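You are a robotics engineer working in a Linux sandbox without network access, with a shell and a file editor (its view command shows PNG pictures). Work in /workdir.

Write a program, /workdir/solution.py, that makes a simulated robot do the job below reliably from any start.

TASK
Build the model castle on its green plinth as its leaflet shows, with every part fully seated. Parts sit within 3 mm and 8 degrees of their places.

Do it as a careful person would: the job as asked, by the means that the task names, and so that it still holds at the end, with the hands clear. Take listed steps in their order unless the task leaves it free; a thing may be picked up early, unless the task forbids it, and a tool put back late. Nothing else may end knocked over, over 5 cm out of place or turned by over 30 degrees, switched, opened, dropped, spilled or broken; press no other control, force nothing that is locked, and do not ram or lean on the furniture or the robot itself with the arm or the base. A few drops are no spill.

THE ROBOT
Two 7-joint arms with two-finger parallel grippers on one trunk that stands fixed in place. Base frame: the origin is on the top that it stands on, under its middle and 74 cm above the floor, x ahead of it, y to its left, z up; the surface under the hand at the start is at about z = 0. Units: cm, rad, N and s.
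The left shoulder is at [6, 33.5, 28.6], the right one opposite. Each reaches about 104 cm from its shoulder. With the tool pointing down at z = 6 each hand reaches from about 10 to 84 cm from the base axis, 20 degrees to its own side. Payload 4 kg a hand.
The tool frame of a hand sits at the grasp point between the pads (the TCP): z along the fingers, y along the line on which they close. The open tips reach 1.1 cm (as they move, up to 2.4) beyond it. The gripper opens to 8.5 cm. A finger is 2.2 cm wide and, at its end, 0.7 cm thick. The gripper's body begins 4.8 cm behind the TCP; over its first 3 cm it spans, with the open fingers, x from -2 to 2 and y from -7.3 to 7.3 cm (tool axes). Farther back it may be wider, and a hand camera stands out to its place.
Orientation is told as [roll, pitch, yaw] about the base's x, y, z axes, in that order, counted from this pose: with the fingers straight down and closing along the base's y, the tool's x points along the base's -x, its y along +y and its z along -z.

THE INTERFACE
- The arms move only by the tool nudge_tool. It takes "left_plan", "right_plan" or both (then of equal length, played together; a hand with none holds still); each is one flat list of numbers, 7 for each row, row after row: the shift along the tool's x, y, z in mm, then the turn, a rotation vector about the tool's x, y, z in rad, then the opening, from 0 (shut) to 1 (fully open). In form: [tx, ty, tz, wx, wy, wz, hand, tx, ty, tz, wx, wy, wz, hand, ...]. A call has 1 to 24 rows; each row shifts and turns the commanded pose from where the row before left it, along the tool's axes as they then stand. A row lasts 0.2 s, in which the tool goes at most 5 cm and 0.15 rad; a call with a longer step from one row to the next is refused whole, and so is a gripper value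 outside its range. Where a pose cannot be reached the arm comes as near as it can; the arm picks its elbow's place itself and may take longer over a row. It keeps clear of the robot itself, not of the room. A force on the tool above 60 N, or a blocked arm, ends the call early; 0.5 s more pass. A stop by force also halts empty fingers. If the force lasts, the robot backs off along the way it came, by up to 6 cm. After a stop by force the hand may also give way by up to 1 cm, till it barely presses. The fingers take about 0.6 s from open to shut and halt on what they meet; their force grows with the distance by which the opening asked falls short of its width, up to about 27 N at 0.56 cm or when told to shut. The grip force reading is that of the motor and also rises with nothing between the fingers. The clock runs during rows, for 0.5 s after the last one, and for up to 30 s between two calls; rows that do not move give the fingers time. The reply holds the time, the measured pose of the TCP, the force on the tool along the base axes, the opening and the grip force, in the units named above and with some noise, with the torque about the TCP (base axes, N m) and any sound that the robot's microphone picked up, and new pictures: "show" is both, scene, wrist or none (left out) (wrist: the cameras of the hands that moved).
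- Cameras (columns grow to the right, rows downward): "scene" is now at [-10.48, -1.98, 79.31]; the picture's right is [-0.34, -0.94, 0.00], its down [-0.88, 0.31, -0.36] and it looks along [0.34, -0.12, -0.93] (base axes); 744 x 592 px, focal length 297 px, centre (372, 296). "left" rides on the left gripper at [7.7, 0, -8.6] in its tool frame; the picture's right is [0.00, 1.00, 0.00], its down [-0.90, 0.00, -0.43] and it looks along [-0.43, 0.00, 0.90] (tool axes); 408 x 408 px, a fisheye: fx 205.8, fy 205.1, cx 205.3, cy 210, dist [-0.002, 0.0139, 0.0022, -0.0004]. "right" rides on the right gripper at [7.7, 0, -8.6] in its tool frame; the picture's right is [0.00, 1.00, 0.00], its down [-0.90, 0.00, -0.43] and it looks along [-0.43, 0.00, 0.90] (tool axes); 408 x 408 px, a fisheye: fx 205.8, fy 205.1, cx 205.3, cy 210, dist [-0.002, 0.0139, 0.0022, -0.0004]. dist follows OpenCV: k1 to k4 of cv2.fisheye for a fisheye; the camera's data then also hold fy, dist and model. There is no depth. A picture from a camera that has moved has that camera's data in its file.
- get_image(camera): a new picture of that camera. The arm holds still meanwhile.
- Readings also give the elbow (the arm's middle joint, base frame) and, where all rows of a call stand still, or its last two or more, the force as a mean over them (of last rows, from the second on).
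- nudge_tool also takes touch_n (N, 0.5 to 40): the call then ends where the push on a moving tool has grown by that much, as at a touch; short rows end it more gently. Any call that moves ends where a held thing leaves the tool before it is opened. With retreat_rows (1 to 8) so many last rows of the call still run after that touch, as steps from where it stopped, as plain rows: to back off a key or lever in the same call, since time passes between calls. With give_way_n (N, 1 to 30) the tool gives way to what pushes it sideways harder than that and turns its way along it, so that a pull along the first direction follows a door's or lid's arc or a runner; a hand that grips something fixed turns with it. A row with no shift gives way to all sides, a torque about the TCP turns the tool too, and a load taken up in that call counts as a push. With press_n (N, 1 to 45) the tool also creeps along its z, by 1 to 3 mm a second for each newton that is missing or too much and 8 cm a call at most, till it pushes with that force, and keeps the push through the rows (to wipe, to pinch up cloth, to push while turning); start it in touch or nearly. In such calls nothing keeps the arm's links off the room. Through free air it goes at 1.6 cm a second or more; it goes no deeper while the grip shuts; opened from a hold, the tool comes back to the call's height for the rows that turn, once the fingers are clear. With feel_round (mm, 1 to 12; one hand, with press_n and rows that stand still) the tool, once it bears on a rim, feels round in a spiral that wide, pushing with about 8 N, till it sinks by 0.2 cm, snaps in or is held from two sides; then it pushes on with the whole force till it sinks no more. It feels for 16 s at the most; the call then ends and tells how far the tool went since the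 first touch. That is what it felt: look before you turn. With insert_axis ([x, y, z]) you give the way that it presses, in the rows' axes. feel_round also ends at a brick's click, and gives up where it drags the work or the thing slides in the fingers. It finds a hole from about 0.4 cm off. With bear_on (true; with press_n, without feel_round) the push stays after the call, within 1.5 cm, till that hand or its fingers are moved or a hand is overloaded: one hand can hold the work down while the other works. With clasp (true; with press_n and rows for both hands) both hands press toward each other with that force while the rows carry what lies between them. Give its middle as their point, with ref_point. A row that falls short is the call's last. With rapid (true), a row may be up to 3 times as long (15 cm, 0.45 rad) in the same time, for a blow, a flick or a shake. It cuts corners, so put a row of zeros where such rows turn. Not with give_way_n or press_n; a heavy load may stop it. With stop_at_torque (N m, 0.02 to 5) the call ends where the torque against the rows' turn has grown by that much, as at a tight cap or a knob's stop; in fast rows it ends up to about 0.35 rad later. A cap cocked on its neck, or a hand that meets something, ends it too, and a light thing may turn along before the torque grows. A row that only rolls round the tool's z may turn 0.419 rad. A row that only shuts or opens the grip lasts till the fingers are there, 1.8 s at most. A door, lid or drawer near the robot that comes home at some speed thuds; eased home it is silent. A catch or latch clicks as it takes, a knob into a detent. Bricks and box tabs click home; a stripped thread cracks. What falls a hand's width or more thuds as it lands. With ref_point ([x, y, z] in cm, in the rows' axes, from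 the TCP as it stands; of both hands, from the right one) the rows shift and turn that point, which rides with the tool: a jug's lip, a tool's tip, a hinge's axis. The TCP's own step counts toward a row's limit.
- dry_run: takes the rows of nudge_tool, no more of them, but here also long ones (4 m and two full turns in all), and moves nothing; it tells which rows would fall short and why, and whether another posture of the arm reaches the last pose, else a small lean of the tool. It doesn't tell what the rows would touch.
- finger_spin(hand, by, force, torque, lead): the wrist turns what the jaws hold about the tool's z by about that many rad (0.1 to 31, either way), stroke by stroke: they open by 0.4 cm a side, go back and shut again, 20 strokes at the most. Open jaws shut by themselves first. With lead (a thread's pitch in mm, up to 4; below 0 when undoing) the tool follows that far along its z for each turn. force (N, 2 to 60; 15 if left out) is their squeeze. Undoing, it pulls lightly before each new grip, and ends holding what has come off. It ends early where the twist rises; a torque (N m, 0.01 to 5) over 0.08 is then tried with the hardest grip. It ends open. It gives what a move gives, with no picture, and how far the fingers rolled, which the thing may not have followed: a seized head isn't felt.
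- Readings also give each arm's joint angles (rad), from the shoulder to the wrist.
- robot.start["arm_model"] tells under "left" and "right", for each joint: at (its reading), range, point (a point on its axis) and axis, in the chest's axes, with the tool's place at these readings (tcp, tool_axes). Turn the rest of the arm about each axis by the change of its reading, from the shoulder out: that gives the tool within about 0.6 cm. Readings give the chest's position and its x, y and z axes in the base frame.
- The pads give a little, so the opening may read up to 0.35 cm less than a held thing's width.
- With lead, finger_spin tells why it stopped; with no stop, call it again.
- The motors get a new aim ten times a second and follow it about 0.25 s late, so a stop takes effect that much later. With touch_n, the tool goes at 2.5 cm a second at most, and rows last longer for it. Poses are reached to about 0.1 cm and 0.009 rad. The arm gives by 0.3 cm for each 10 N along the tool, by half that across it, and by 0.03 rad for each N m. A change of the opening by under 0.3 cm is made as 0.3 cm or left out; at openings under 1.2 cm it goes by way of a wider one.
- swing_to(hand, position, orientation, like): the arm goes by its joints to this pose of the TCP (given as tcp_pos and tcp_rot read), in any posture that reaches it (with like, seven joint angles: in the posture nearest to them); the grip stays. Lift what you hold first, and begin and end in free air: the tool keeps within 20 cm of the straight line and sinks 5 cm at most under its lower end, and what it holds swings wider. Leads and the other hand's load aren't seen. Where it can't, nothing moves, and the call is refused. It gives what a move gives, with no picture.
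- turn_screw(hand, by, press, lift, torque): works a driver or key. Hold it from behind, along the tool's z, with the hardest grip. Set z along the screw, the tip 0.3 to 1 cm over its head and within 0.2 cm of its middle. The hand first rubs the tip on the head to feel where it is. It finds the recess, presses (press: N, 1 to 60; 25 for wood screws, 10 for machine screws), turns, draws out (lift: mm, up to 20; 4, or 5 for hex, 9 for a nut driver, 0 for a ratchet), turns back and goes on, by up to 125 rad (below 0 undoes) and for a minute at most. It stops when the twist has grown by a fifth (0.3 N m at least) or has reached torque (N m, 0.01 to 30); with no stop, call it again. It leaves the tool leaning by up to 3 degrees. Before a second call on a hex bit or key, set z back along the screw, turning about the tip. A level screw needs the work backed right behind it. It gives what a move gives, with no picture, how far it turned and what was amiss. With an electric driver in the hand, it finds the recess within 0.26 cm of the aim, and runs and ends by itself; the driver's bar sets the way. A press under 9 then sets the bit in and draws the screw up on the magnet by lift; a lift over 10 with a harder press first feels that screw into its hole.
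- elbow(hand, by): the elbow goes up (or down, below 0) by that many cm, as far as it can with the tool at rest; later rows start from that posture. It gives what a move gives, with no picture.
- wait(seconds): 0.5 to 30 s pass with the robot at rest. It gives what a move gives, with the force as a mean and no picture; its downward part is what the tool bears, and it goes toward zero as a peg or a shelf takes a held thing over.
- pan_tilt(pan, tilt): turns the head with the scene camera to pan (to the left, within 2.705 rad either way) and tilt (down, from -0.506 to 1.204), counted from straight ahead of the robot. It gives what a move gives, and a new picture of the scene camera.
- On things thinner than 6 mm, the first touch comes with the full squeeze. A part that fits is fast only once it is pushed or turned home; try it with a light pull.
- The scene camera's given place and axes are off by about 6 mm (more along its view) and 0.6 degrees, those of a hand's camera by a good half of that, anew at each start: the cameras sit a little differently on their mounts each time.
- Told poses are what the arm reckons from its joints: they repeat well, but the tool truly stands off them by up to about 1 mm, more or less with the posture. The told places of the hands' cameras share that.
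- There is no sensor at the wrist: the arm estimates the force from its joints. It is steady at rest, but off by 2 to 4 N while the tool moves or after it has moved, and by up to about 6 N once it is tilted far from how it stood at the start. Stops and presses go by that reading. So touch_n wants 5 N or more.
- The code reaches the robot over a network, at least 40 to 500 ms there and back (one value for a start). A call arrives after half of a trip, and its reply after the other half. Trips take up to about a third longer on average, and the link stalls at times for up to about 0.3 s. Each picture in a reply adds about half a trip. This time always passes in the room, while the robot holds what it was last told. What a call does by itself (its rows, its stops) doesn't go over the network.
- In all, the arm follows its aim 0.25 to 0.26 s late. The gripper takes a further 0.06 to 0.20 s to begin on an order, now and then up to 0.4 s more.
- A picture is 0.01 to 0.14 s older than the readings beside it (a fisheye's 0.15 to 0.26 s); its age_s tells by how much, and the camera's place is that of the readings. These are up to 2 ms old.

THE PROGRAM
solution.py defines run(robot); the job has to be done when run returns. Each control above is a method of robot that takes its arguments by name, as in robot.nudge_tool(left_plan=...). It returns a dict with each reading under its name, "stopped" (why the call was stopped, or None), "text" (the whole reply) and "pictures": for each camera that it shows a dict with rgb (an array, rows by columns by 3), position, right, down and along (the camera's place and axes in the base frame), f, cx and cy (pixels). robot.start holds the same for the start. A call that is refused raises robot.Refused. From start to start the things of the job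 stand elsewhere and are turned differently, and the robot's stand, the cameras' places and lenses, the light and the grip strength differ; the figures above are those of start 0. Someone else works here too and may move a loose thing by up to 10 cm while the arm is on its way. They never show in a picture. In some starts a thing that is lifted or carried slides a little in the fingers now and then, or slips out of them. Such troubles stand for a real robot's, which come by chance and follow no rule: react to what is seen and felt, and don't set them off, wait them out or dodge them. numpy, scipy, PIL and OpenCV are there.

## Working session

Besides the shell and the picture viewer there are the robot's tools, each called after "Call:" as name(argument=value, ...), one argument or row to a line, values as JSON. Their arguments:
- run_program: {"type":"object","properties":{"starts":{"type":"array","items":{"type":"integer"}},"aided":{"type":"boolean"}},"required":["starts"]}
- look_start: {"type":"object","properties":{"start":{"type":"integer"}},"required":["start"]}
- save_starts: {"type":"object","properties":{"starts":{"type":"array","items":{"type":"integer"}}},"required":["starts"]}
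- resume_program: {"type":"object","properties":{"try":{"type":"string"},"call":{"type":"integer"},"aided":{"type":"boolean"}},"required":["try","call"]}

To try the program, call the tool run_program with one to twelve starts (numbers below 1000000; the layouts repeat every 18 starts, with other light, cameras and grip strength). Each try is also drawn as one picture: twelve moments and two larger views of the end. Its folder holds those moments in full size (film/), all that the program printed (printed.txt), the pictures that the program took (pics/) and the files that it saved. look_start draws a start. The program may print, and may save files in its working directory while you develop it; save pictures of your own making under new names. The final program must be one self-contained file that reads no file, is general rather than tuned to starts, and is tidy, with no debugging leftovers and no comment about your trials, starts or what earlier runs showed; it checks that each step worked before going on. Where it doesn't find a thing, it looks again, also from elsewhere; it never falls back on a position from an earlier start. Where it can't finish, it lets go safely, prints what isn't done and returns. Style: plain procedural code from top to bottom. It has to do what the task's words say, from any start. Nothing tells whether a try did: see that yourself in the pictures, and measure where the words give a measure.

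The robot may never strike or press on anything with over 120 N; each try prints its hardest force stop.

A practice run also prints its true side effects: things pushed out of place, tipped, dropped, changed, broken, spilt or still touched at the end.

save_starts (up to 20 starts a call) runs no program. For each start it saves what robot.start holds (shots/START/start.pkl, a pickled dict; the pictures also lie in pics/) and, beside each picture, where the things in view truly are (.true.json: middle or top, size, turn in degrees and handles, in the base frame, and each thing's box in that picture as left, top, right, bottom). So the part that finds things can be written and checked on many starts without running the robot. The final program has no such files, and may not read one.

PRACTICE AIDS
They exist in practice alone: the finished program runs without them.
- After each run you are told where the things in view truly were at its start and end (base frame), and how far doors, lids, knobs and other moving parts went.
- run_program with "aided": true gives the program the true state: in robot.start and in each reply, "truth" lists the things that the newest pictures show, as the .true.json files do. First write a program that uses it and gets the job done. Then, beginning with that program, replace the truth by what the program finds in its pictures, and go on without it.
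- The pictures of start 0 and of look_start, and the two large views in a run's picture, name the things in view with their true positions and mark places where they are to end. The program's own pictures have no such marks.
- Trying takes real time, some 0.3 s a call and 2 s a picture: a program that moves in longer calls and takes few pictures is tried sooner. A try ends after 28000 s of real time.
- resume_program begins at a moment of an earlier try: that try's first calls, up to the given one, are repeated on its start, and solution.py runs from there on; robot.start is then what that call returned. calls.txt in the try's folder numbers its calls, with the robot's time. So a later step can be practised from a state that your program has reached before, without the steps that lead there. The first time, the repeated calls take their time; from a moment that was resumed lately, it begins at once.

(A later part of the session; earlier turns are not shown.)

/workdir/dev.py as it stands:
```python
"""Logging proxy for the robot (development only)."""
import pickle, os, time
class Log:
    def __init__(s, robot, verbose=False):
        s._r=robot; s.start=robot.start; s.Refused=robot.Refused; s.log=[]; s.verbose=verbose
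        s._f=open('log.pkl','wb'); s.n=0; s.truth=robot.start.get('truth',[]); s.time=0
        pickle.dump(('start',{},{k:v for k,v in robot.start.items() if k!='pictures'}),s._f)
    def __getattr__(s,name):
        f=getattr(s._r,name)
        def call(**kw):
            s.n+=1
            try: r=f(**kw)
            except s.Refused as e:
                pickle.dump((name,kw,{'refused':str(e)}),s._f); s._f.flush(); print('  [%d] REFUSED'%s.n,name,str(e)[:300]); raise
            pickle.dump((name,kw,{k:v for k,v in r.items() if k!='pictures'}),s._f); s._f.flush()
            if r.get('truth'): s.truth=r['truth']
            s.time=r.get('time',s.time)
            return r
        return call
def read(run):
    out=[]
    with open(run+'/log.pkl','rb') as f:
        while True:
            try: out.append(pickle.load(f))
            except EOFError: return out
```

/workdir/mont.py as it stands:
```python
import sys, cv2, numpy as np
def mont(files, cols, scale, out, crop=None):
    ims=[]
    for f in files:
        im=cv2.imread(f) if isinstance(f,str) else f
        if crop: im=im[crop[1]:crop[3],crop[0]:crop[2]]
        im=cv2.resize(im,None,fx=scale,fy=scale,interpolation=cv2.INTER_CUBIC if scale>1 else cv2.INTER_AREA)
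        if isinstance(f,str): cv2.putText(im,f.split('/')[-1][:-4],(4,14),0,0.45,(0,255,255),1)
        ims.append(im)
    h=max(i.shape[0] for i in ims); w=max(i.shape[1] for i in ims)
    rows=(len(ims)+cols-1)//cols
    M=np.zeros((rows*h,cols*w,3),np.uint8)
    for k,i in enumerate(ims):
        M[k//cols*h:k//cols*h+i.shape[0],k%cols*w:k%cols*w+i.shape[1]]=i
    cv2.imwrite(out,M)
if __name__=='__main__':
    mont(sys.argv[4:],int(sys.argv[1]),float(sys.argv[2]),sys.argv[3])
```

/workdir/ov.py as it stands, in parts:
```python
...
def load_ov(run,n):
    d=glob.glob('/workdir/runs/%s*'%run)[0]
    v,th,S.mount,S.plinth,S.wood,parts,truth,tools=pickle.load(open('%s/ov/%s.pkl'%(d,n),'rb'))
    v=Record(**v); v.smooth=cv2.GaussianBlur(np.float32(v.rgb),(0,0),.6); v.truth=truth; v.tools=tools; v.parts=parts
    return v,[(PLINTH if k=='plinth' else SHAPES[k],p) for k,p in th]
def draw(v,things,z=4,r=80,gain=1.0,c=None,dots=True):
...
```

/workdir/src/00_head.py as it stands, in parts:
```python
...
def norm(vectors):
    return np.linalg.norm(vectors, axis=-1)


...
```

```bash
cd /workdir; for s in 36 40; do echo == $s; grep -v "plinth\|base\|elbow\|recheck" runs/022_start$s/dbg.txt | awk '/STEP 14/{p=1} p' | cut -c1-170 | uniq -f3 | head -64; done
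```

```text
== 36
  96  295 | STEP 14 flag
 105  323 | inspected flag 3 0.77 0.34 [-0.04 -0.06 0.14] T[0.02 -0.10 0.12] yaw-0 tilt 1/2
 105  323 | pick right place 0.50 0.23 0.60 0.00 0.02
 108  331 | before grip 0.28 1.08 [0.002 -0.034 0.000] T[0.02 -0.13 0.12] yaw-0 tilt 1/2 <ov11>
 111  335 | closed 0.06 False 0.48 0.50 (0.30 -1.70 -1.50)
 111  335 | INJECT slide 0 0.30 0.05
 112  338 | action place
 115  345 | hold flag 0.21 0.38 4.21 [-0.006 -0.022 -0.001] T[0.00 -0.16 0.37] yaw+0 tilt 0/6 <ov12>
 120  370 | measured 0.44 0.69 0.39 0.24 T[-0.00 -0.21 0.40] yaw+0 tilt 0/6 T[-0.00 0.02 0.06] yaw+0 tilt 10/6 <ov13>
 120  370 | SLID 0.69
 120  370 | TROUBLE the flag has slid in the right hand
 120  370 | action place
 122  373 | hold flag 0.28 0.49 2.58 [0.012 -0.011 0.003] T[0.01 -0.04 0.13] yaw+0 tilt 0/5 <ov14>
 127  402 | measured 0.54 0.88 0.47 0.39 T[0.02 -0.06 0.14] yaw+0 tilt 0/5 T[0.06 -0.51 -0.24] yaw+0 tilt 6/5 <ov15>
 127  402 | SLID 0.88
 127  402 | TROUBLE the flag has slid in the right hand
 127  402 | action place
 129  404 | hold flag 0.49 0.49 0.20 [0.020 0.013 -0.004] T[0.02 -0.44 -0.32] yaw+0 tilt 0/1 <ov16>
 134  426 | measured 0.55 0.98 0.49 0.39 T[-0.00 -0.41 -0.32] yaw-0 tilt 0/1 T[0.03 0.25 0.16] yaw-0 tilt 3/1 <ov17>
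 134  426 | SLID 0.98
 134  426 | TROUBLE the flag has slid in the right hand
 134  426 | action place
 136  429 | hold flag 0.39 0.44 2.70 [0.035 0.017 0.004] T[0.03 0.29 0.06] yaw-0 tilt 0/2 <ov18>
 141  451 | measured 0.50 0.41 0.46 0.43 T[0.00 0.28 0.09] yaw-0 tilt 0/2 T[0.03 0.04 -0.03] yaw-0 tilt 3/2 <ov19>
 144  456 | hold flag 0.29 0.24 26.55 [0.020 -0.026 0.007] T[0.02 0.24 0.10] yaw-0 tilt 0/2 <ov20>
 146  460 | touch 0 [-0.03 0.06 1.63] (0.80 0.10 0.50) True T[-0.04 0.24 -1.54] yaw-0 tilt 0/2
 147  463 | pressed 1.62 (-0.60 -3.30 14.20) T[-0.04 0.14 -1.54] yaw-0 tilt 0/2
 149  467 | hold flag 0.34 0.28 24.70 [-0.031 0.034 -0.003] T[0.14 0.20 -0.03] yaw-0 tilt 1/2 <ov21>
 151  472 | touch 1 [-0.12 0.06 1.53] (0.20 0.80 -0.60) True T[0.08 0.12 -1.54] yaw-0 tilt 0/2
 152  476 | pressed 1.50 (-0.10 -1.30 12.60) T[-0.02 0.12 -1.54] yaw-0 tilt 0/2
 154  480 | hold flag 0.40 0.41 3.32 [-0.006 0.013 -0.005] T[0.08 0.17 -0.02] yaw-0 tilt 0/2 <ov22>
 156  485 | touch 2 [-0.06 0.07 1.51] (0.10 0.40 -0.10) True T[-0.02 0.16 -1.54] yaw-0 tilt 0/2
 157  488 | pressed 1.49 (-1.10 -0.20 13.00) T[-0.02 0.16 -1.54] yaw-0 tilt 0/2
 159  492 | hold flag 0.34 0.38 0.29 [0.014 0.019 -0.005] T[0.03 0.25 -0.03] yaw-0 tilt 0/2 <ov23>
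 161  497 | touch 3 [-0.17 0.03 1.52] (-0.50 -1.20 -0.40) True T[0.10 0.04 -1.54] yaw-1 tilt 0/2
 162  501 | pressed 1.52 (-0.80 -3.30 12.90) T[0.10 0.04 -1.54] yaw-1 tilt 0/2
 164  505 | hold flag 0.39 0.25 27.27 [-0.055 0.027 -0.001] T[0.08 0.15 -0.05] yaw-1 tilt 0/2 <ov24>
 166  510 | touch 4 [0.05 0.09 1.52] (-0.20 0.40 -1.30) True T[0.01 0.19 -1.54] yaw-0 tilt 0/2
 167  513 | pressed 1.51 (-2.20 -0.60 14.30) T[0.01 0.19 -1.54] yaw-0 tilt 0/2
 169  518 | hold flag 0.31 0.30 22.62 [-0.017 0.027 -0.003] T[0.07 0.29 -0.04] yaw-0 tilt 1/2 <ov25>
 171  524 | touch 5 [-0.23 -0.03 1.46] (-0.20 -0.10 -0.90) True T[0.06 0.05 -1.54] yaw-0 tilt 0/3
 172  527 | pressed 1.46 (-2.20 -2.40 13.30) T[0.06 -0.05 -1.54] yaw-0 tilt 0/3
 174  531 | hold flag 0.34 0.40 0.76 [-0.006 0.013 -0.000] T[0.02 0.21 0.02] yaw-0 tilt 0/3 <ov26>
 176  537 | touch 6 [0.08 0.07 1.52] (0.20 -0.10 -0.40) True T[0.04 0.33 -1.53] yaw-0 tilt 0/2
 177  540 | pressed 1.50 (0.30 -0.80 13.70) T[0.04 0.33 -1.53] yaw-0 tilt 0/2
 179  543 | hold flag 0.31 0.39 4.88 [-0.025 0.014 -0.003] T[0.10 0.19 -0.02] yaw-0 tilt 0/2 <ov27>
 181  551 | touch 7 [-0.36 0.04 0.13] (-0.40 0.30 0.30) True T[0.05 -0.20 -0.13] yaw-0 tilt 0/3
 184  555 | seat 14 1 0.44 0.50 0.24 0.24 1.13 0.02 T[0.05 0.10 -0.03] yaw-0 tilt 0/3 <ov28>
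 195  576 | seat 14 4 0.43 0.50 0.19 0.30 1.17 0.03 T[0.05 0.11 -0.07] yaw+0 tilt 0/3 <ov29>
 196  578 | TRIAL {'step': 14, 'slide': [0, 0.3, 0.05]} 192 T[0.05 0.11 -0.07] yaw+0 tilt 0/3
 196  578 | STEP 14 flag
 219  625 | seat 13 4 0.38 0.39 0.09 0.10 0.30 0 T[0.08 -0.09 -0.09] yaw+0 tilt 0/0 <ov30>
 229  640 | search 1 ()
 230  644 | swing right [1.02 0.16 0.56 1.86 -0.09 1.15 0.11]
 244  669 | search 2 ((flag 0.34 [17.55 -3.76 0.53] T[-14.15 5.74 -12.37] yaw-90 tilt 89/3))
 343  839 | search 3 ((flag 0.35 [29.03 -45.95 1.18] T[-2.67 -36.45 -11.72] yaw-180 tilt 91/3))
 450 1014 | search 4 ()
 545 1162 | search 5 ((flag 0.39 [19.28 26.19 0.79] T[-12.42 35.69 -12.11] yaw+89 tilt 90/3))
 556 1195 | inspected flag 3 0.52 0.57 [-1.92 0.45 0.12] T[-14.33 36.14 -11.99] yaw-91 tilt 89/3
 556 1195 | TROUBLE no flag can be reached
 569 1223 | inspected flag 3 0.45 0.54 [0.19 0.11 -0.66] T[-14.14 36.25 -12.65] yaw-92 tilt 89/3
 569 1223 | TROUBLE no flag can be reached
 576 1238 | inspected flag 2 0.45 0.59 [0.04 -0.03 -0.07] T[-14.11 36.22 -12.72] yaw-92 tilt 89/3
 576 1238 | TROUBLE no flag can be reached
== 40
  53  182 | STEP 14 flag
  61  199 | inspected flag 3 0.82 0.40 [-0.01 -0.04 0.06] T[0.07 0.05 0.13] yaw-1 tilt 3/2
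  61  199 | pick right place 0.50 0.23 0.60 0.00 0.05
  64  206 | before grip 0.48 1.23 [-0.05 0.15 -0.00] T[0.03 0.20 0.13] yaw-0 tilt 3/2 <ov9>
  67  210 | closed 0.03 False 0.47 0.50 (1.40 0.00 1.00)
  68  213 | action place
  69  215 | INJECT drop [10.02 -30.78 9.47]
  71  219 | TROUBLE the flag has slipped out of the right hand
  83  239 | search 1 ((flag 0.74 [42.47 -19.51 1.42] T[-0.03 -0.01 0.12] yaw+10 tilt 94/71))
  91  256 | inspected flag 3 0.75 0.46 [0.13 0.16 -0.23] T[0.10 0.15 -0.11] yaw-2 tilt 79/71
  91  256 | TROUBLE no flag can be reached
  99  271 | inspected flag 3 0.74 0.44 [0.015 -0.051 0.007] T[0.12 0.10 -0.10] yaw-3 tilt 76/71
  99  271 | TROUBLE no flag can be reached
 106  286 | inspected flag 3 0.74 0.43 [0.021 -0.020 0.015] T[0.14 0.08 -0.09] yaw-5 tilt 74/71
 106  286 | TROUBLE no flag can be reached
 112  299 | inspected flag 3 0.90 0.54 [-0.12 -0.10 -0.00] T[0.02 -0.02 -0.09] yaw-2 tilt 71/71
 112  299 | TROUBLE no flag can be reached
 120  316 | inspected flag 3 0.93 0.57 [-0.041 -0.012 -0.006] T[-0.02 -0.03 -0.09] yaw-4 tilt 71/71
 120  316 | TROUBLE no flag can be reached
 130  348 | inspected flag 3 0.87 0.52 [-0.011 -0.001 -0.029] T[-0.03 -0.03 -0.12] yaw-5 tilt 70/71
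 130  348 | TROUBLE no flag can be reached
 137  365 | inspected flag 3 0.87 0.53 [-0.003 -0.003 0.010] T[-0.03 -0.03 -0.11] yaw-5 tilt 71/71
 137  365 | TROUBLE no flag can be reached
 146  394 | inspected flag 3 0.88 0.54 [0.030 0.018 0.026] T[-0.00 -0.01 -0.09] yaw-3 tilt 71/71
 146  394 | TROUBLE no flag can be reached
 156  413 | inspected flag 3 0.88 0.53 [0.003 -0.029 -0.003] T[-0.00 -0.04 -0.09] yaw-3 tilt 70/71
 156  413 | TROUBLE no flag can be reached
 162  425 | inspected flag 3 0.90 0.53 [-0.043 -0.008 0.024] T[-0.04 -0.05 -0.06] yaw-5 tilt 70/71
 162  425 | TROUBLE no flag can be reached
 172  454 | inspected flag 3 0.92 0.56 [0.002 0.016 0.014] T[-0.04 -0.03 -0.05] yaw-4 tilt 70/71
 172  454 | TROUBLE no flag can be reached
 184  485 | inspected flag 3 0.90 0.54 [0.001 0.017 0.009] T[-0.04 -0.02 -0.04] yaw-3 tilt 70/71
 184  485 | TROUBLE no flag can be reached
 192  502 | inspected flag 3 0.89 0.53 [-0.00 -0.03 -0.06] T[-0.04 -0.05 -0.11] yaw-4 tilt 71/71
 192  502 | TROUBLE no flag can be reached
 202  531 | inspected flag 3 0.88 0.53 [-0.029 0.029 0.006] T[-0.07 -0.02 -0.10] yaw-7 tilt 69/71
 202  531 | TROUBLE no flag can be reached
 214  562 | inspected flag 3 0.87 0.52 [0.009 0.028 0.036] T[-0.06 0.01 -0.06] yaw-4 tilt 70/71
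 214  562 | TROUBLE no flag can be reached
 223  578 | inspected flag 3 0.86 0.52 [-0.024 0.005 0.024] T[-0.09 0.01 -0.04] yaw-6 tilt 69/71
 223  578 | TROUBLE no flag can be reached
 229  592 | inspected flag 3 0.85 0.51 [0.011 0.019 -0.002] T[-0.08 0.03 -0.04] yaw-6 tilt 69/71
 229  592 | TROUBLE no flag can be reached
 236  608 | inspected flag 3 0.84 0.49 [0.030 -0.024 -0.034] T[-0.05 0.01 -0.08] yaw-5 tilt 70/71
 236  608 | TROUBLE no flag can be reached
 242  621 | inspected flag 3 0.85 0.50 [0.023 -0.020 0.002] T[-0.02 -0.01 -0.07] yaw-5 tilt 70/71
 242  621 | TROUBLE no flag can be reached
 248  633 | inspected flag 3 0.90 0.55 [-0.016 -0.017 -0.025] T[-0.04 -0.03 -0.10] yaw-5 tilt 70/71
 248  633 | TROUBLE no flag can be reached
 255  647 | inspected flag 3 0.88 0.53 [0.010 0.009 0.036] T[-0.03 -0.02 -0.06] yaw-5 tilt 71/71
 255  647 | TROUBLE no flag can be reached
 255  647 | TRIAL {'step': 14, 'drop': 0.2} 253 NOT BUILT
```

```bash
cd /workdir; for s in 47 48; do echo == $s; grep -v "plinth\|base\|elbow\|recheck" runs/022_start$s/dbg.txt | awk '/STEP 5/{p=1} p' | cut -c1-165 | awk '!/no way/ || !n++' | head -75; done
```

```text
== 47
 147  336 | STEP 5 portcullis
 157  359 | inspected portcullis 3 0.59 0.34 [0.005 -0.000 0.048] T[0.01 0.12 -0.05] yaw+0 tilt 0/0
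 157  360 | pick right place 0.40 0.49 0.60 0.00 0.00
 161  368 | before grip 0.39 0.67 [-0.10 -0.09 -0.00] T[-0.09 0.03 -0.05] yaw+0 tilt 0/0 <ov5>
 164  373 | closed 0.11 False 0.40 0.40 (0.30 0.60 -2.00)
 164  373 | INJECT slide 0 0.30 0.05
 165  377 | action place
 168  388 | hold portcullis 0.35 0.44 2.59 [-0.033 -0.004 -0.001] T[0.11 -0.26 0.31] yaw+0 tilt 0/3 <ov6>
 172  403 | measured 0.52 0.53 0.50 0.40 T[0.09 -0.23 0.30] yaw+0 tilt 0/3 T[0.08 0.07 0.15] yaw-0 tilt 3/3 <ov7>
 172  403 | SLID 0.53
 172  403 | TROUBLE the portcullis has slid in the right hand
 172  403 | action place
 174  407 | hold portcullis 0.43 0.50 10.89 [-0.002 -0.016 -0.001] T[0.05 0.06 0.17] yaw-0 tilt 0/0 <ov8>
 184  429 | measured 0.50 0.08 0.49 0.48 T[0.06 0.08 0.16] yaw-0 tilt 0/0 T[0.04 0.08 0.12] yaw-1 tilt 1/0 <ov9>
 187  436 | hold portcullis 0.43 0.49 4.70 [-0.023 -0.027 -0.001] T[0.00 -0.05 0.18] yaw-0 tilt 0/0 <ov10>
 190  458 | touch 0 [-0.09 0.10 0.17] (-1.40 -0.60 1.70) True T[-0.12 -0.04 -0.07] yaw-0 tilt 0/0
 191  462 | pressed 0.19 (-1.50 -2.70 12.10) T[-0.12 -0.14 -0.07] yaw-1 tilt 0/1
 194  468 | seat 5 1 0.46 0.48 0.11 0.14 0.75 0 T[-0.02 -0.14 -0.07] yaw-0 tilt 0/0 <ov11>
 206  495 | seat 5 4 0.33 0.35 0.07 0.15 0.56 0 T[-0.01 -0.09 -0.08] yaw-0 tilt 0/0 <ov12>
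 207  497 | TRIAL {'step': 5, 'slide': [0, 0.3, 0.05]} 85 T[-0.01 -0.09 -0.08] yaw-0 tilt 0/0
 207  497 | STEP 5 portcullis
 213  508 | inspected portcullis 3 0.53 0.37 [0.07 0.14 0.63] T[0.06 0.04 0.55] yaw+0 tilt 0/0
 213  508 | pick right place 0.40 0.49 0.60 0.00 0.00
 217  515 | before grip 0.48 0.78 [-0.020 0.009 0.000] T[0.04 0.05 0.55] yaw-0 tilt 0/0 <ov13>
 220  519 | closed 0.07 False 0.00 0.40 (-0.20 1.30 0.00)
 222  521 | TROUBLE the right hand did not get hold of the portcullis
 228  532 | inspected portcullis 3 0.63 0.42 [0.00 -0.17 -0.00] T[0.04 -0.11 0.55] yaw+0 tilt 0/0
 228  532 | pick right place 0.40 0.49 0.60 0.00 0.00
 232  541 | before grip 0.42 0.50 [-0.08 -0.07 -0.00] T[-0.04 -0.18 0.55] yaw+0 tilt 0/0 <ov14>
 235  545 | closed 0.11 False 0.24 0.40 (0.20 0.40 1.30)
 236  550 | action place
 239  556 | hold portcullis 0.43 0.49 0.59 [-0.021 0.014 -0.000] T[-0.08 -0.10 0.66] yaw+0 tilt 0/1 <ov15>
 249  578 | measured 0.55 0.63 0.53 0.42 T[-0.07 -0.14 0.58] yaw-0 tilt 0/1 T[-0.07 0.03 0.03] yaw-0 tilt 1/1 <ov16>
 249  578 | SLID 0.63
 249  578 | TROUBLE the portcullis has slid in the right hand
 249  578 | action place
 251  581 | hold portcullis 0.51 0.57 5.85 [-0.032 -0.000 0.000] T[-0.03 0.09 0.07] yaw+0 tilt 0/1 <ov17>
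 262  604 | measured 0.55 0.11 0.53 0.53 T[-0.04 0.07 0.05] yaw+0 tilt 0/1 T[-0.02 0.04 0.03] yaw-1 tilt 1/1 <ov18>
 265  609 | TROUBLE the portcullis does not go in
 265  610 | action place
 267  612 | hold portcullis 0.50 0.55 4.60 [-0.004 -0.002 0.001] T[-0.05 0.03 0.08] yaw-0 tilt 0/1 <ov19>
 274  624 | TROUBLE the portcullis has slipped out of the right hand
 276  627 | TROUBLE the right hand did not get there: stopped in row 1 (right hand): the held thing left the tool; the commanded pose is now the measured one
 287  644 | search 2 ((portcullis 0.51 [33.83 1.23 2.30] T[-0.07 0.03 -0.10] yaw-1 tilt 89/90))
 297  676 | inspected portcullis 3 0.54 0.40 [0.015 0.022 -0.018] T[-0.05 0.05 -0.11] yaw-1 tilt 89/90
 297  676 | TROUBLE no portcullis can be reached
 307  708 | inspected portcullis 3 0.59 0.42 [0.00 0.02 0.11] T[-0.05 0.07 0.00] yaw-0 tilt 90/90
 307  708 | TROUBLE no portcullis can be reached
 315  728 | inspected portcullis 3 0.59 0.43 [0.02 -0.01 -0.15] T[-0.03 0.06 -0.15] yaw-0 tilt 89/90
 315  730 | TROUBLE the portcullis can't be taken
 325  762 | inspected portcullis 3 0.60 0.43 [0.004 -0.016 0.013] T[-0.02 0.05 -0.14] yaw-0 tilt 89/90
 325  762 | TROUBLE no portcullis can be reached
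 337  798 | inspected portcullis 3 0.60 0.42 [-0.01 0.01 0.14] T[-0.03 0.06 0.00] yaw+0 tilt 90/90
 337  798 | TROUBLE no portcullis can be reached
 346  818 | inspected portcullis 3 0.60 0.43 [-0.022 0.035 0.000] T[-0.05 0.09 0.00] yaw-0 tilt 90/90
 346  822 | pick left hand over 4.20 0.97 0.15 1.05 0.52
 349  829 | before grip 0.40 0.66 [0.047 -0.050 0.000] T[-0.00 0.04 0.00] yaw+1 tilt 90/90 <ov20>
 352  835 | closed 0.08 False 4.16 4.20 (1.40 -1.60 -1.20)
 353  840 | action aside
 366  881 | inspected portcullis 3 0.59 0.40 [0.05 0.04 -0.16] T[-0.98 -0.01 0.00] yaw-0 tilt 90/90
 366  883 | pick right hand over 4.20 0.95 0.15 1.57 0.00
 371  895 | before grip 0.45 0.77 [0.14 0.07 0.00] T[-0.84 0.06 0.00] yaw-0 tilt 90/90 <ov21>
 374  901 | closed 0.05 False 4.16 4.20 (0.40 -0.50 1.10)
 375  905 | action hand over
 384  933 | measured 0.41 0.87 0.42 0.32 T[-0.05 0.59 0.54] yaw+0 tilt 45/135 T[0.04 -0.00 -0.09] yaw-0 tilt 45/135 <ov22>
 384  933 | SLID 0.87
 384  933 | offered T[0.04 -0.00 -0.09] yaw-0 tilt 45/135 <ov23>
 387  939 | closed 0.08 False 0.40 0.40 (2.30 1.40 0.10)
 391  948 | action place
 393  953 | hold portcullis 0.52 0.54 5.59 [-0.016 -0.008 -0.000] T[0.02 -0.09 -0.08] yaw+0 tilt 0/180 <ov24>
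 403  976 | measured 0.46 0.18 0.45 0.46 T[0.03 -0.07 -0.08] yaw+0 tilt 0/179 T[0.03 -0.05 0.08] yaw+1 tilt 1/179 <ov25>
 406  982 | hold portcullis 0.47 0.52 2.55 [-0.058 -0.020 -0.000] T[0.06 -0.06 -0.10] yaw+0 tilt 0/180 <ov26>
 409 1002 | touch 0 [0.019 -0.004 -0.055] (1.20 -0.40 5.10) False T[0.06 -0.07 -0.08] yaw+0 tilt 0/180
 412 1007 | seat 5 1 0.54 0.56 0.09 0.10 0.76 0 T[0.06 -0.07 -0.08] yaw+0 tilt 0/180 <ov27>
 424 1028 | seat 5 4 0.38 0.41 0.16 0.18 0.78 0 T[0.05 -0.01 -0.11] yaw-0 tilt 0/180 <ov28>
== 48
 145  343 | STEP 5 portcullis
 155  362 | inspected portcullis 3 0.65 0.43 [0.001 -0.019 0.043] T[0.01 0.09 -0.05] yaw+0 tilt 0/0
 155  363 | pick left place 0.40 0.49 0.60 0.00 0.00
 159  368 | before grip 0.46 0.39 [-0.027 -0.004 -0.000] T[-0.02 0.09 -0.05] yaw+0 tilt 0/0 <ov5>
 162  373 | closed 0.09 False 0.40 0.40 (-1.00 -0.20 0.40)
 163  377 | action place
 164  379 | INJECT drop [1.19 -17.44 13.51]
 166  382 | TROUBLE the portcullis has slipped out of the left hand
 177  410 | seat 4 4 0.50 0.51 0.02 0.09 0.39 0 T[-0.01 0.08 -0.02] yaw-0 tilt 0/0 <ov6>
 191  435 | search 1 ((portcullis 0.75 [28.41 -17.24 1.80] T[0.01 0.06 -0.10] yaw-0 tilt 78/78))
 200  457 | inspected portcullis 3 0.79 0.58 [-0.00 -0.06 0.10] T[0.01 -0.01 0.00] yaw-0 tilt 79/78
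 200  458 | pick left hand over 4.20 0.49 0.35 1.31 0.09
 204  464 | before grip 0.59 0.75 [-0.034 0.018 0.001] T[-0.03 0.01 0.00] yaw-0 tilt 79/78 <ov7>
 207  471 | closed 0.16 False 4.16 4.20 (-0.80 0.00 1.00)
 208  474 | action hand over
 215  496 | measured 0.57 0.09 0.53 0.53 T[-0.02 0.01 -0.04] yaw+0 tilt 37/37 T[0.02 0.07 -0.02] yaw-0 tilt 37/37 <ov8>
 215  496 | offered T[0.02 0.06 -0.02] yaw-0 tilt 37/37 <ov9>
 218  504 | closed 0.08 False 0.40 0.40 (-0.70 -0.80 0.20)
 221  512 | action place
 223  518 | hold portcullis 0.43 0.53 2.56 [-0.031 0.015 -0.000] T[0.05 0.03 -0.07] yaw+0 tilt 0/1 <ov10>
 228  540 | measured 0.54 0.13 0.51 0.52 T[-0.07 0.01 -0.05] yaw+0 tilt 0/1 T[-0.10 0.08 0.02] yaw-0 tilt 1/1 <ov11>
 231  547 | hold portcullis 0.53 0.61 3.33 [-0.05 0.07 -0.00] T[0.04 0.01 -0.03] yaw-0 tilt 0/0 <ov12>
 234  568 | touch 0 [-0.01 -0.07 0.02] (0.20 -0.60 1.90) True T[0.13 -0.03 -0.08] yaw-0 tilt 0/0
 237  573 | seat 5 1 0.47 0.48 0.11 0.16 0.82 0 T[0.13 -0.03 -0.08] yaw-0 tilt 0/0 <ov13>
 246  594 | seat 5 4 0.38 0.42 0.12 0.19 0.58 0 T[0.12 -0.05 -0.09] yaw-0 tilt 0/0 <ov14>
 247  595 | TRIAL {'step': 5, 'drop': 0.2} 125 T[0.12 -0.05 -0.09] yaw-0 tilt 0/0
 247  595 | STEP 5 portcullis
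 254  614 | inspected portcullis 3 0.60 0.43 [0.02 0.09 0.36] T[0.14 0.04 0.27] yaw+0 tilt 1/0
 254  614 | pick left place 0.40 0.49 0.60 0.00 0.02
 258  622 | before grip 0.54 0.46 [-0.08 0.03 -0.00] T[0.06 0.07 0.27] yaw+1 tilt 1/0 <ov15>
 261  627 | closed 0.09 False 0.40 0.40 (-0.80 1.10 1.40)
 262  630 | action place
 263  634 | INJECT drop [-5.05 20.13 19.06]
 265  638 | TROUBLE the portcullis has slipped out of the left hand
 275  660 | seat 4 4 0.52 0.52 0.05 0.08 0.45 0 T[0.00 0.05 -0.04] yaw-0 tilt 0/0 <ov16>
 288  693 | search 1 ((portcullis 0.82 [24.82 13.52 0.90] T[0.02 0.02 -0.20] yaw-0 tilt 90/90))
 297  722 | inspected portcullis 3 0.85 0.62 [0.00 0.01 0.20] T[0.02 0.03 0.00] yaw-0 tilt 90/90
 297  722 | TROUBLE no portcullis can be reached
 307  748 | inspected portcullis 3 0.88 0.65 [-0.003 0.002 0.000] T[0.02 0.03 0.00] yaw-0 tilt 90/90
 307  750 | pick right hand over 4.20 0.95 0.15 1.57 0.00
 310  756 | before grip 0.69 0.86 [0.011 -0.038 -0.001] T[0.03 -0.01 -0.00] yaw-0 tilt 90/90 <ov17>
 313  763 | closed 0.04 False 4.16 4.20 (0.50 -0.70 0.10)
 314  767 | action hand over
 320  791 | measured 0.51 0.09 0.51 0.50 T[-0.01 -0.00 0.00] yaw+0 tilt 45/45 T[0.03 0.03 0.06] yaw+0 tilt 45/45 <ov18>
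 320  791 | offered T[-0.00 0.04 0.06] yaw+0 tilt 45/45 <ov19>
 323  798 | closed 0.09 False 0.40 0.40 (-1.90 -0.50 -0.50)
 327  807 | action place
 330  816 | hold portcullis 0.42 0.51 4.20 [-0.007 0.033 -0.000] T[-0.01 -0.04 0.16] yaw+0 tilt 0/1 <ov20>
 333  830 | measured 0.52 0.14 0.50 0.49 T[0.07 0.03 0.14] yaw-0 tilt 0/0 T[0.10 0.08 0.05] yaw+1 tilt 0/0 <ov21>
 336  836 | hold portcullis 0.38 0.43 0.55 [0.01 -0.07 -0.00] T[0.00 0.01 0.13] yaw+0 tilt 1/0 <ov22>
 339  859 | touch 0 [-0.00 0.01 0.19] (-2.00 -0.80 1.10) True T[-0.05 0.04 -0.08] yaw-0 tilt 0/1
 340  863 | pressed 0.16 (-2.90 0.70 11.20) T[-0.05 0.04 -0.08] yaw-0 tilt 0/1
 343  868 | seat 5 1 0.31 0.36 0.02 0.10 0.51 0 T[-0.05 0.04 -0.08] yaw-0 tilt 0/0 <ov23>
 354  889 | seat 5 4 0.56 0.57 0.12 0.18 0.54 0 T[-0.08 0.03 -0.09] yaw-0 tilt 0/0 <ov24>
 355  890 | TRIAL {'step': 5, 'drop': 0.3, 'via': [-20, -5]} 107 T[-0.08 0.03 -0.09] yaw-0 tilt 0/0
 355  890 | STEP 5 portcullis
 363  902 | inspected portcullis 3 0.61 0.48 [0.04 -0.04 0.64] T[-0.03 -0.01 0.55] yaw+1 tilt 0/0
 363  902 | pick left place 0.40 0.49 0.60 0.00 0.00
 367  912 | before grip 0.40 0.50 [-0.00 0.06 -0.00] T[-0.04 0.05 0.55] yaw+1 tilt 0/0 <ov25>
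 370  917 | closed 0.02 False 0.13 0.40 (-2.10 0.50 2.70)
 372  920 | TROUBLE the left hand did not get hold of the portcullis
 381  938 | inspected portcullis 3 0.66 0.51 [-0.032 0.017 0.000] T[0.03 0.07 0.55] yaw+0 tilt 0/0
 381  938 | pick left place 0.40 0.49 0.60 0.00 0.00
 384  942 | before grip 0.48 0.35 [-0.039 -0.010 -0.000] T[-0.01 0.06 0.55] yaw+0 tilt 0/0 <ov26>
 387  947 | closed 0.05 False 0.00 0.40 (-0.40 -2.00 3.80)
 389  953 | TROUBLE the left hand did not get hold of the portcullis
 390  956 | swing left [1.15 0.16 0.71 1.87 -0.12 1.15 0.14]
 402  995 | inspected portcullis 3 0.66 0.49 [-0.02 0.04 -0.22] T[0.07 0.20 0.33] yaw-0 tilt 2/0
 402  995 | pick right place 0.40 0.49 0.60 0.00 0.04
 406 1000 | before grip 0.54 0.61 [-0.034 -0.006 0.000] T[0.04 0.20 0.33] yaw-1 tilt 2/0 <ov27>
 409 1004 | closed 0.08 False 0.32 0.40 (0.40 -1.20 2.50)
 411 1008 | TROUBLE the portcullis has slipped out of the right hand
 425 1035 | seat 4 4 0.44 0.45 0.10 0.14 0.41 0 T[-0.03 0.09 -0.05] yaw-0 tilt 0/0 <ov28>
 437 1056 | search 1 ((portcullis 0.34 [39.17 -16.98 1.09] T[17.27 -13.38 -4.21] yaw+56 tilt 91/0))
 450 1080 | search 2 ((portcullis 0.38 [40.40 -13.33 1.11] T[18.50 -9.73 -4.19] yaw+79 tilt 91/0))
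```

```bash
cd /workdir; cat ov.py; python3 ov.py 022_start36 5 13 15 17 19
```

```text
from devrun import *
import sys,glob,pickle
from mont import mont
def load_ov(run,n):
    d=glob.glob('/workdir/runs/%s*'%run)[0]
    v,th,S.mount,S.plinth,S.wood,parts,truth,tools=pickle.load(open('%s/ov/%s.pkl'%(d,n),'rb'))
    v=Record(**v); v.smooth=cv2.GaussianBlur(np.float32(v.rgb),(0,0),.6); v.truth=truth; v.tools=tools; v.parts=parts
    return v,[(PLINTH if k=='plinth' else SHAPES[k],p) for k,p in th]
def draw(v,things,z=4,r=80,gain=1.0,c=None,dots=True):
    c=apply(things[0][1],things[0][0].middle) if c is None else c
    u=project(v,c); o=np.round(u-r).astype(int)
    im=cv2.warpAffine(np.ascontiguousarray(v.rgb[:,:,::-1]),np.array([[z,0,(-o[0]+.5)*z-.5],[0,z,(-o[1]+.5)*z-.5]],float),(2*r*z,2*r*z),flags=cv2.INTER_CUBIC)
    im=np.uint8(np.clip(255*(im/255*gain)**.8,0,255))
    for k,(sh,p) in enumerate(things if dots else []):
        e=seen_edges(v,sh,p)
        if len(e[0]):
          for q in project(v,apply(p,e[0])): cv2.circle(im,tuple(((q-o+.5)*z-.5).round().astype(int)),1,[(0,0,255),(0,255,255),(255,0,255)][k%3],-1)
    return im
if __name__=='__main__':
    run=sys.argv[1]; r=int(sys.argv[2]); ims=[]
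    for n in sys.argv[3:]:
        v,th=load_ov(run,n); ims.append(draw(v,th,z=max(1,round(250/r)),r=r)); cv2.putText(ims[-1],n,(4,16),0,.6,(0,255,255),2)
    mont(ims,min(3,len(ims)),1,'v/ov.png')
```

```bash
cd /workdir; python3 ov.py 022_start36 62 12 13 15 17 19 20
```

```text
(no output)
```

View /workdir/v/ov.png

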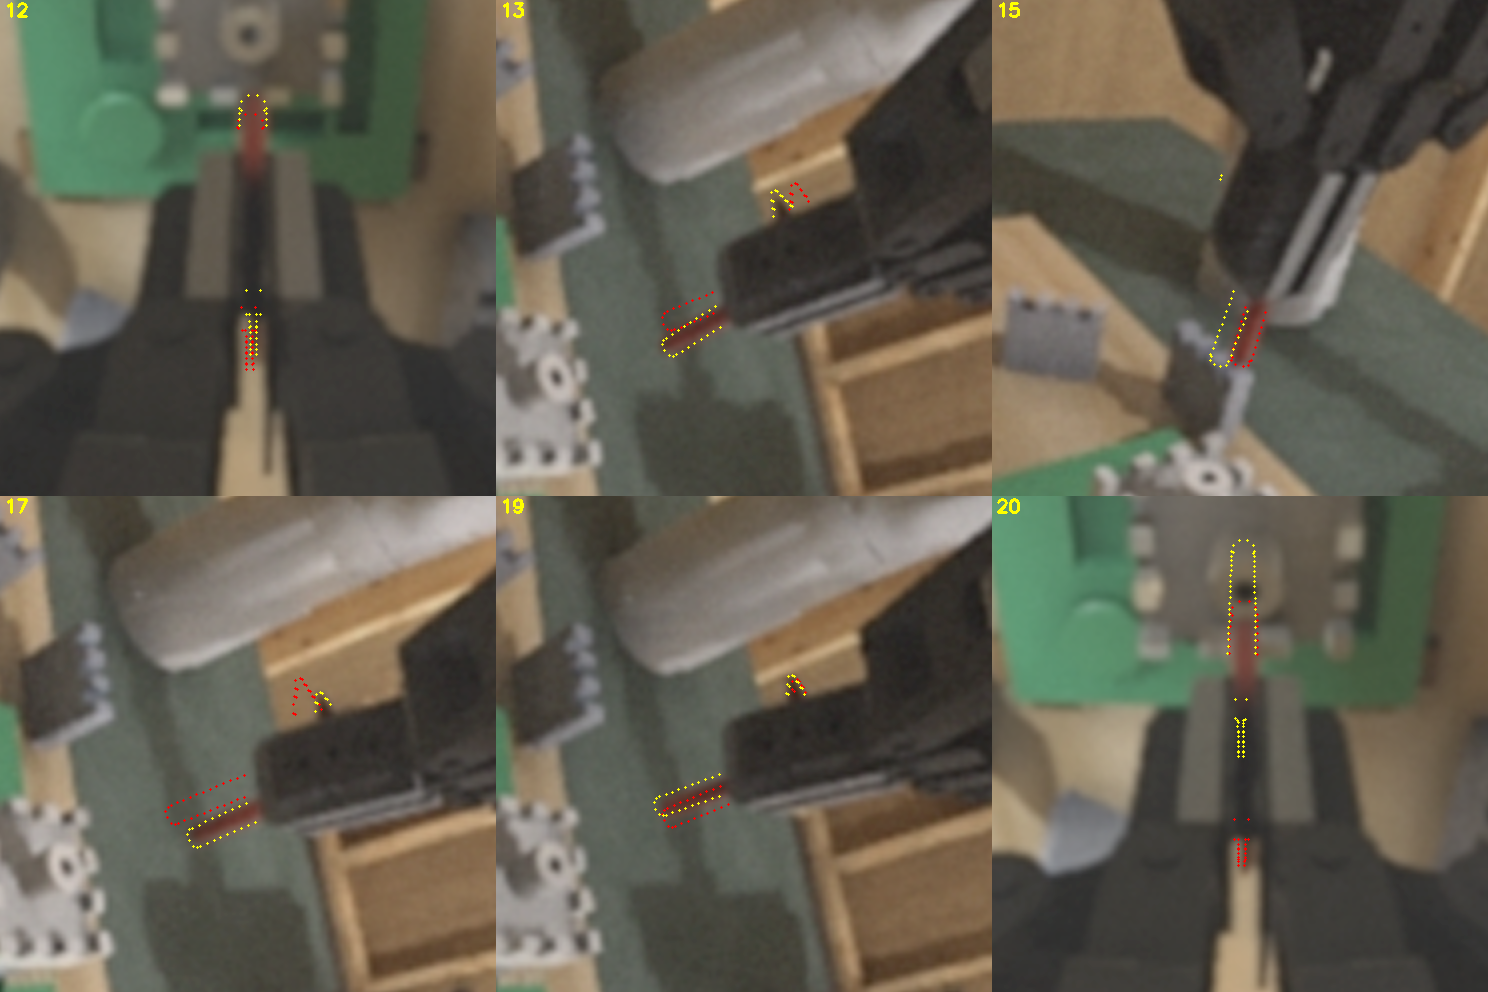

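```bash
cd /workdir; grep -v "plinth\|base\|elbow\|recheck" runs/022_start47/dbg.txt | awk '$1>424' | cut -c1-150 | awk '!/no way/ || !n++' | head -24; cat > slips.py <<'EOF'
import dev,glob,numpy as np,sys
for d in sorted(glob.glob('runs/0[12]*_start*')):
    try: L=dev.read(d)
    except Exception: continue
    grip={};
    for i,(n,kw,r) in enumerate(L):
        if 'left_grip_width' not in r: continue
        for h in('left','right'):
            w,f=r[h+'_grip_width'],r[h+'_finger_force']; p=np.array(r[h+'_tcp_pos'])
            if h not in grip and f>15 and w>.2: grip[h]=[i,r['time'],p,w,0,p,0]
            elif h in grip:
                g=grip[h]; g[4]+=np.linalg.norm(p-g[5]); g[5]=p
                if 'left the tool' in str(r.get('stopped')) and h in str(r['stopped']) and kw.get(h+'_plan',[0])[-1]==0:
                    pl=next((t['centre'] for _,_,q in L for t in q.get('truth',[]) if 'plinth' in t['name']),None)
                    print(d[5:],h,'w%.1f'%g[3],'calls',i-g[0],'t %.1f'%(r['time']-g[1]),'path %.0f'%g[4],'rel plinth',(p-pl).round() if pl is not None else p,str(r['stopped'])[:20]); del grip[h]
                elif f<10 or w<.1: del grip[h]
EOF
python3 slips.py
```

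```text
 425 1029 | TRIAL {'step': 5, 'slide': [0, 0.6, -0.1]} 217 T[0.05 -0.01 -0.11] yaw-0 tilt 0/180
 425 1029 | STEP 5 portcullis
 432 1068 | inspected portcullis 2 0.59 0.46 [-0.21 -0.04 0.47] T[-0.16 -0.04 0.37] yaw+2 tilt 175/180
 432 1073 | pick right hand over 0.40 0.65 0.60 2.36 0.78
 437 1085 | before grip 0.37 0.80 [-0.05 -0.10 -0.00] T[-0.21 -0.15 0.37] yaw+0 tilt 175/180 <ov29>
 440 1089 | closed 0.09 False 0.00 0.40 (-0.40 0.40 1.50)
 442 1090 | TROUBLE the right hand did not get hold of the portcullis
 450 1112 | inspected portcullis 3 0.56 0.44 [0.00 0.11 -0.03] T[-0.20 -0.03 0.34] yaw+1 tilt 175/180
 450 1115 | pick right hand over 0.40 0.65 0.60 2.36 0.77
 454 1124 | before grip 0.32 0.48 [0.10 -0.11 -0.00] T[-0.10 -0.15 0.34] yaw+2 tilt 175/180 <ov30>
 457 1128 | closed 0.08 False 0.40 0.40 (1.60 -0.10 -0.90)
 458 1133 | action hand over
 465 1156 | measured 0.30 1.54 0.27 0.22 T[0.21 -0.35 0.01] yaw-3 tilt 69/69 T[-0.03 -0.71 -0.57] yaw+19 tilt 80/69 <ov31>
 465 1156 | SLID 1.54
 465 1156 | offered T[-0.04 -0.70 -0.57] yaw+20 tilt 80/69 <ov32>
 468 1164 | closed 0.08 False 0.40 0.40 (1.20 4.30 -3.10)
 471 1172 | action place
 474 1185 | hold portcullis 0.51 0.59 9.52 [-0.005 0.041 -0.000] T[0.02 -0.50 -0.83] yaw+0 tilt 0/11 <ov33>
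 477 1198 | measured 0.51 1.77 0.50 0.36 T[0.01 -0.51 -0.83] yaw-0 tilt 0/11 T[0.02 -0.51 0.79] yaw+0 tilt 3/11 <ov34>
 477 1198 | SLID 1.77
 477 1198 | TROUBLE the portcullis has slid in the left hand
 477 1200 | action aside
 479 1213 | TROUBLE the portcullis has slipped out of the left hand
 490 1237 | seat 4 4 0.47 0.48 0.09 0.12 0.31 0 T[-0.02 -0.00 -0.05] yaw-0 tilt 0/0 <ov35>
018_start37 left w4.0 calls 1 t 1.7 path 5 rel plinth [ -9. -26.  10.] stopped in row 5 (le
018_start37 left w4.4 calls 3 t 4.6 path 14 rel plinth [18. 28. 11.] stopped in row 8 (le
020_start43 left w0.4 calls 2 t 4.9 path 17 rel plinth [-1. -9. 16.] stopped in row 14 (l
021_start38 left w4.3 calls 2 t 6.7 path 16 rel plinth [ 6. 14.  9.] stopped in row 20 (l
021_start38 left w4.4 calls 37 t 81.5 path 42 rel plinth [ -6. -10.   5.] stopped in row 3 (le
021_start39 right w4.6 calls 3 t 9.0 path 27 rel plinth [  9. -20.  20.] stopped in row 20 (r
021_start43 left w5.1 calls 1 t 1.5 path 5 rel plinth [ -6. -42.   5.] stopped in row 5 (le
021_start46 right w0.5 calls 3 t 5.4 path 22 rel plinth [  6. -19.  13.] stopped in row 5 (ri
022_start36 right w4.6 calls 2 t 6.0 path 23 rel plinth [ -1. -27.  18.] stopped in row 14 (r
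022_start47 left w0.4 calls 10 t 35.7 path 28 rel plinth [  6. -13.  18.] stopped in row 20 (l
022_start48 right w0.3 calls 1 t 1.2 path 3 rel plinth [-4. -0. 12.] stopped in row 3 (ri
```

```bash
cd /workdir; python3 - <<'EOF'
from ov import *
ims=[]
for run,n in (('022_start47',20),('022_start47',21),('022_start47',23),('022_start48',7),('022_start48',17),('022_start48',19)):
    v,th=load_ov(run,n); ims.append(draw(v,th[-1:],z=3,r=80,gain=1.6,dots=n==21))
mont(ims,3,1,'v/ov.png')
EOF
```

```text
(no output)
```

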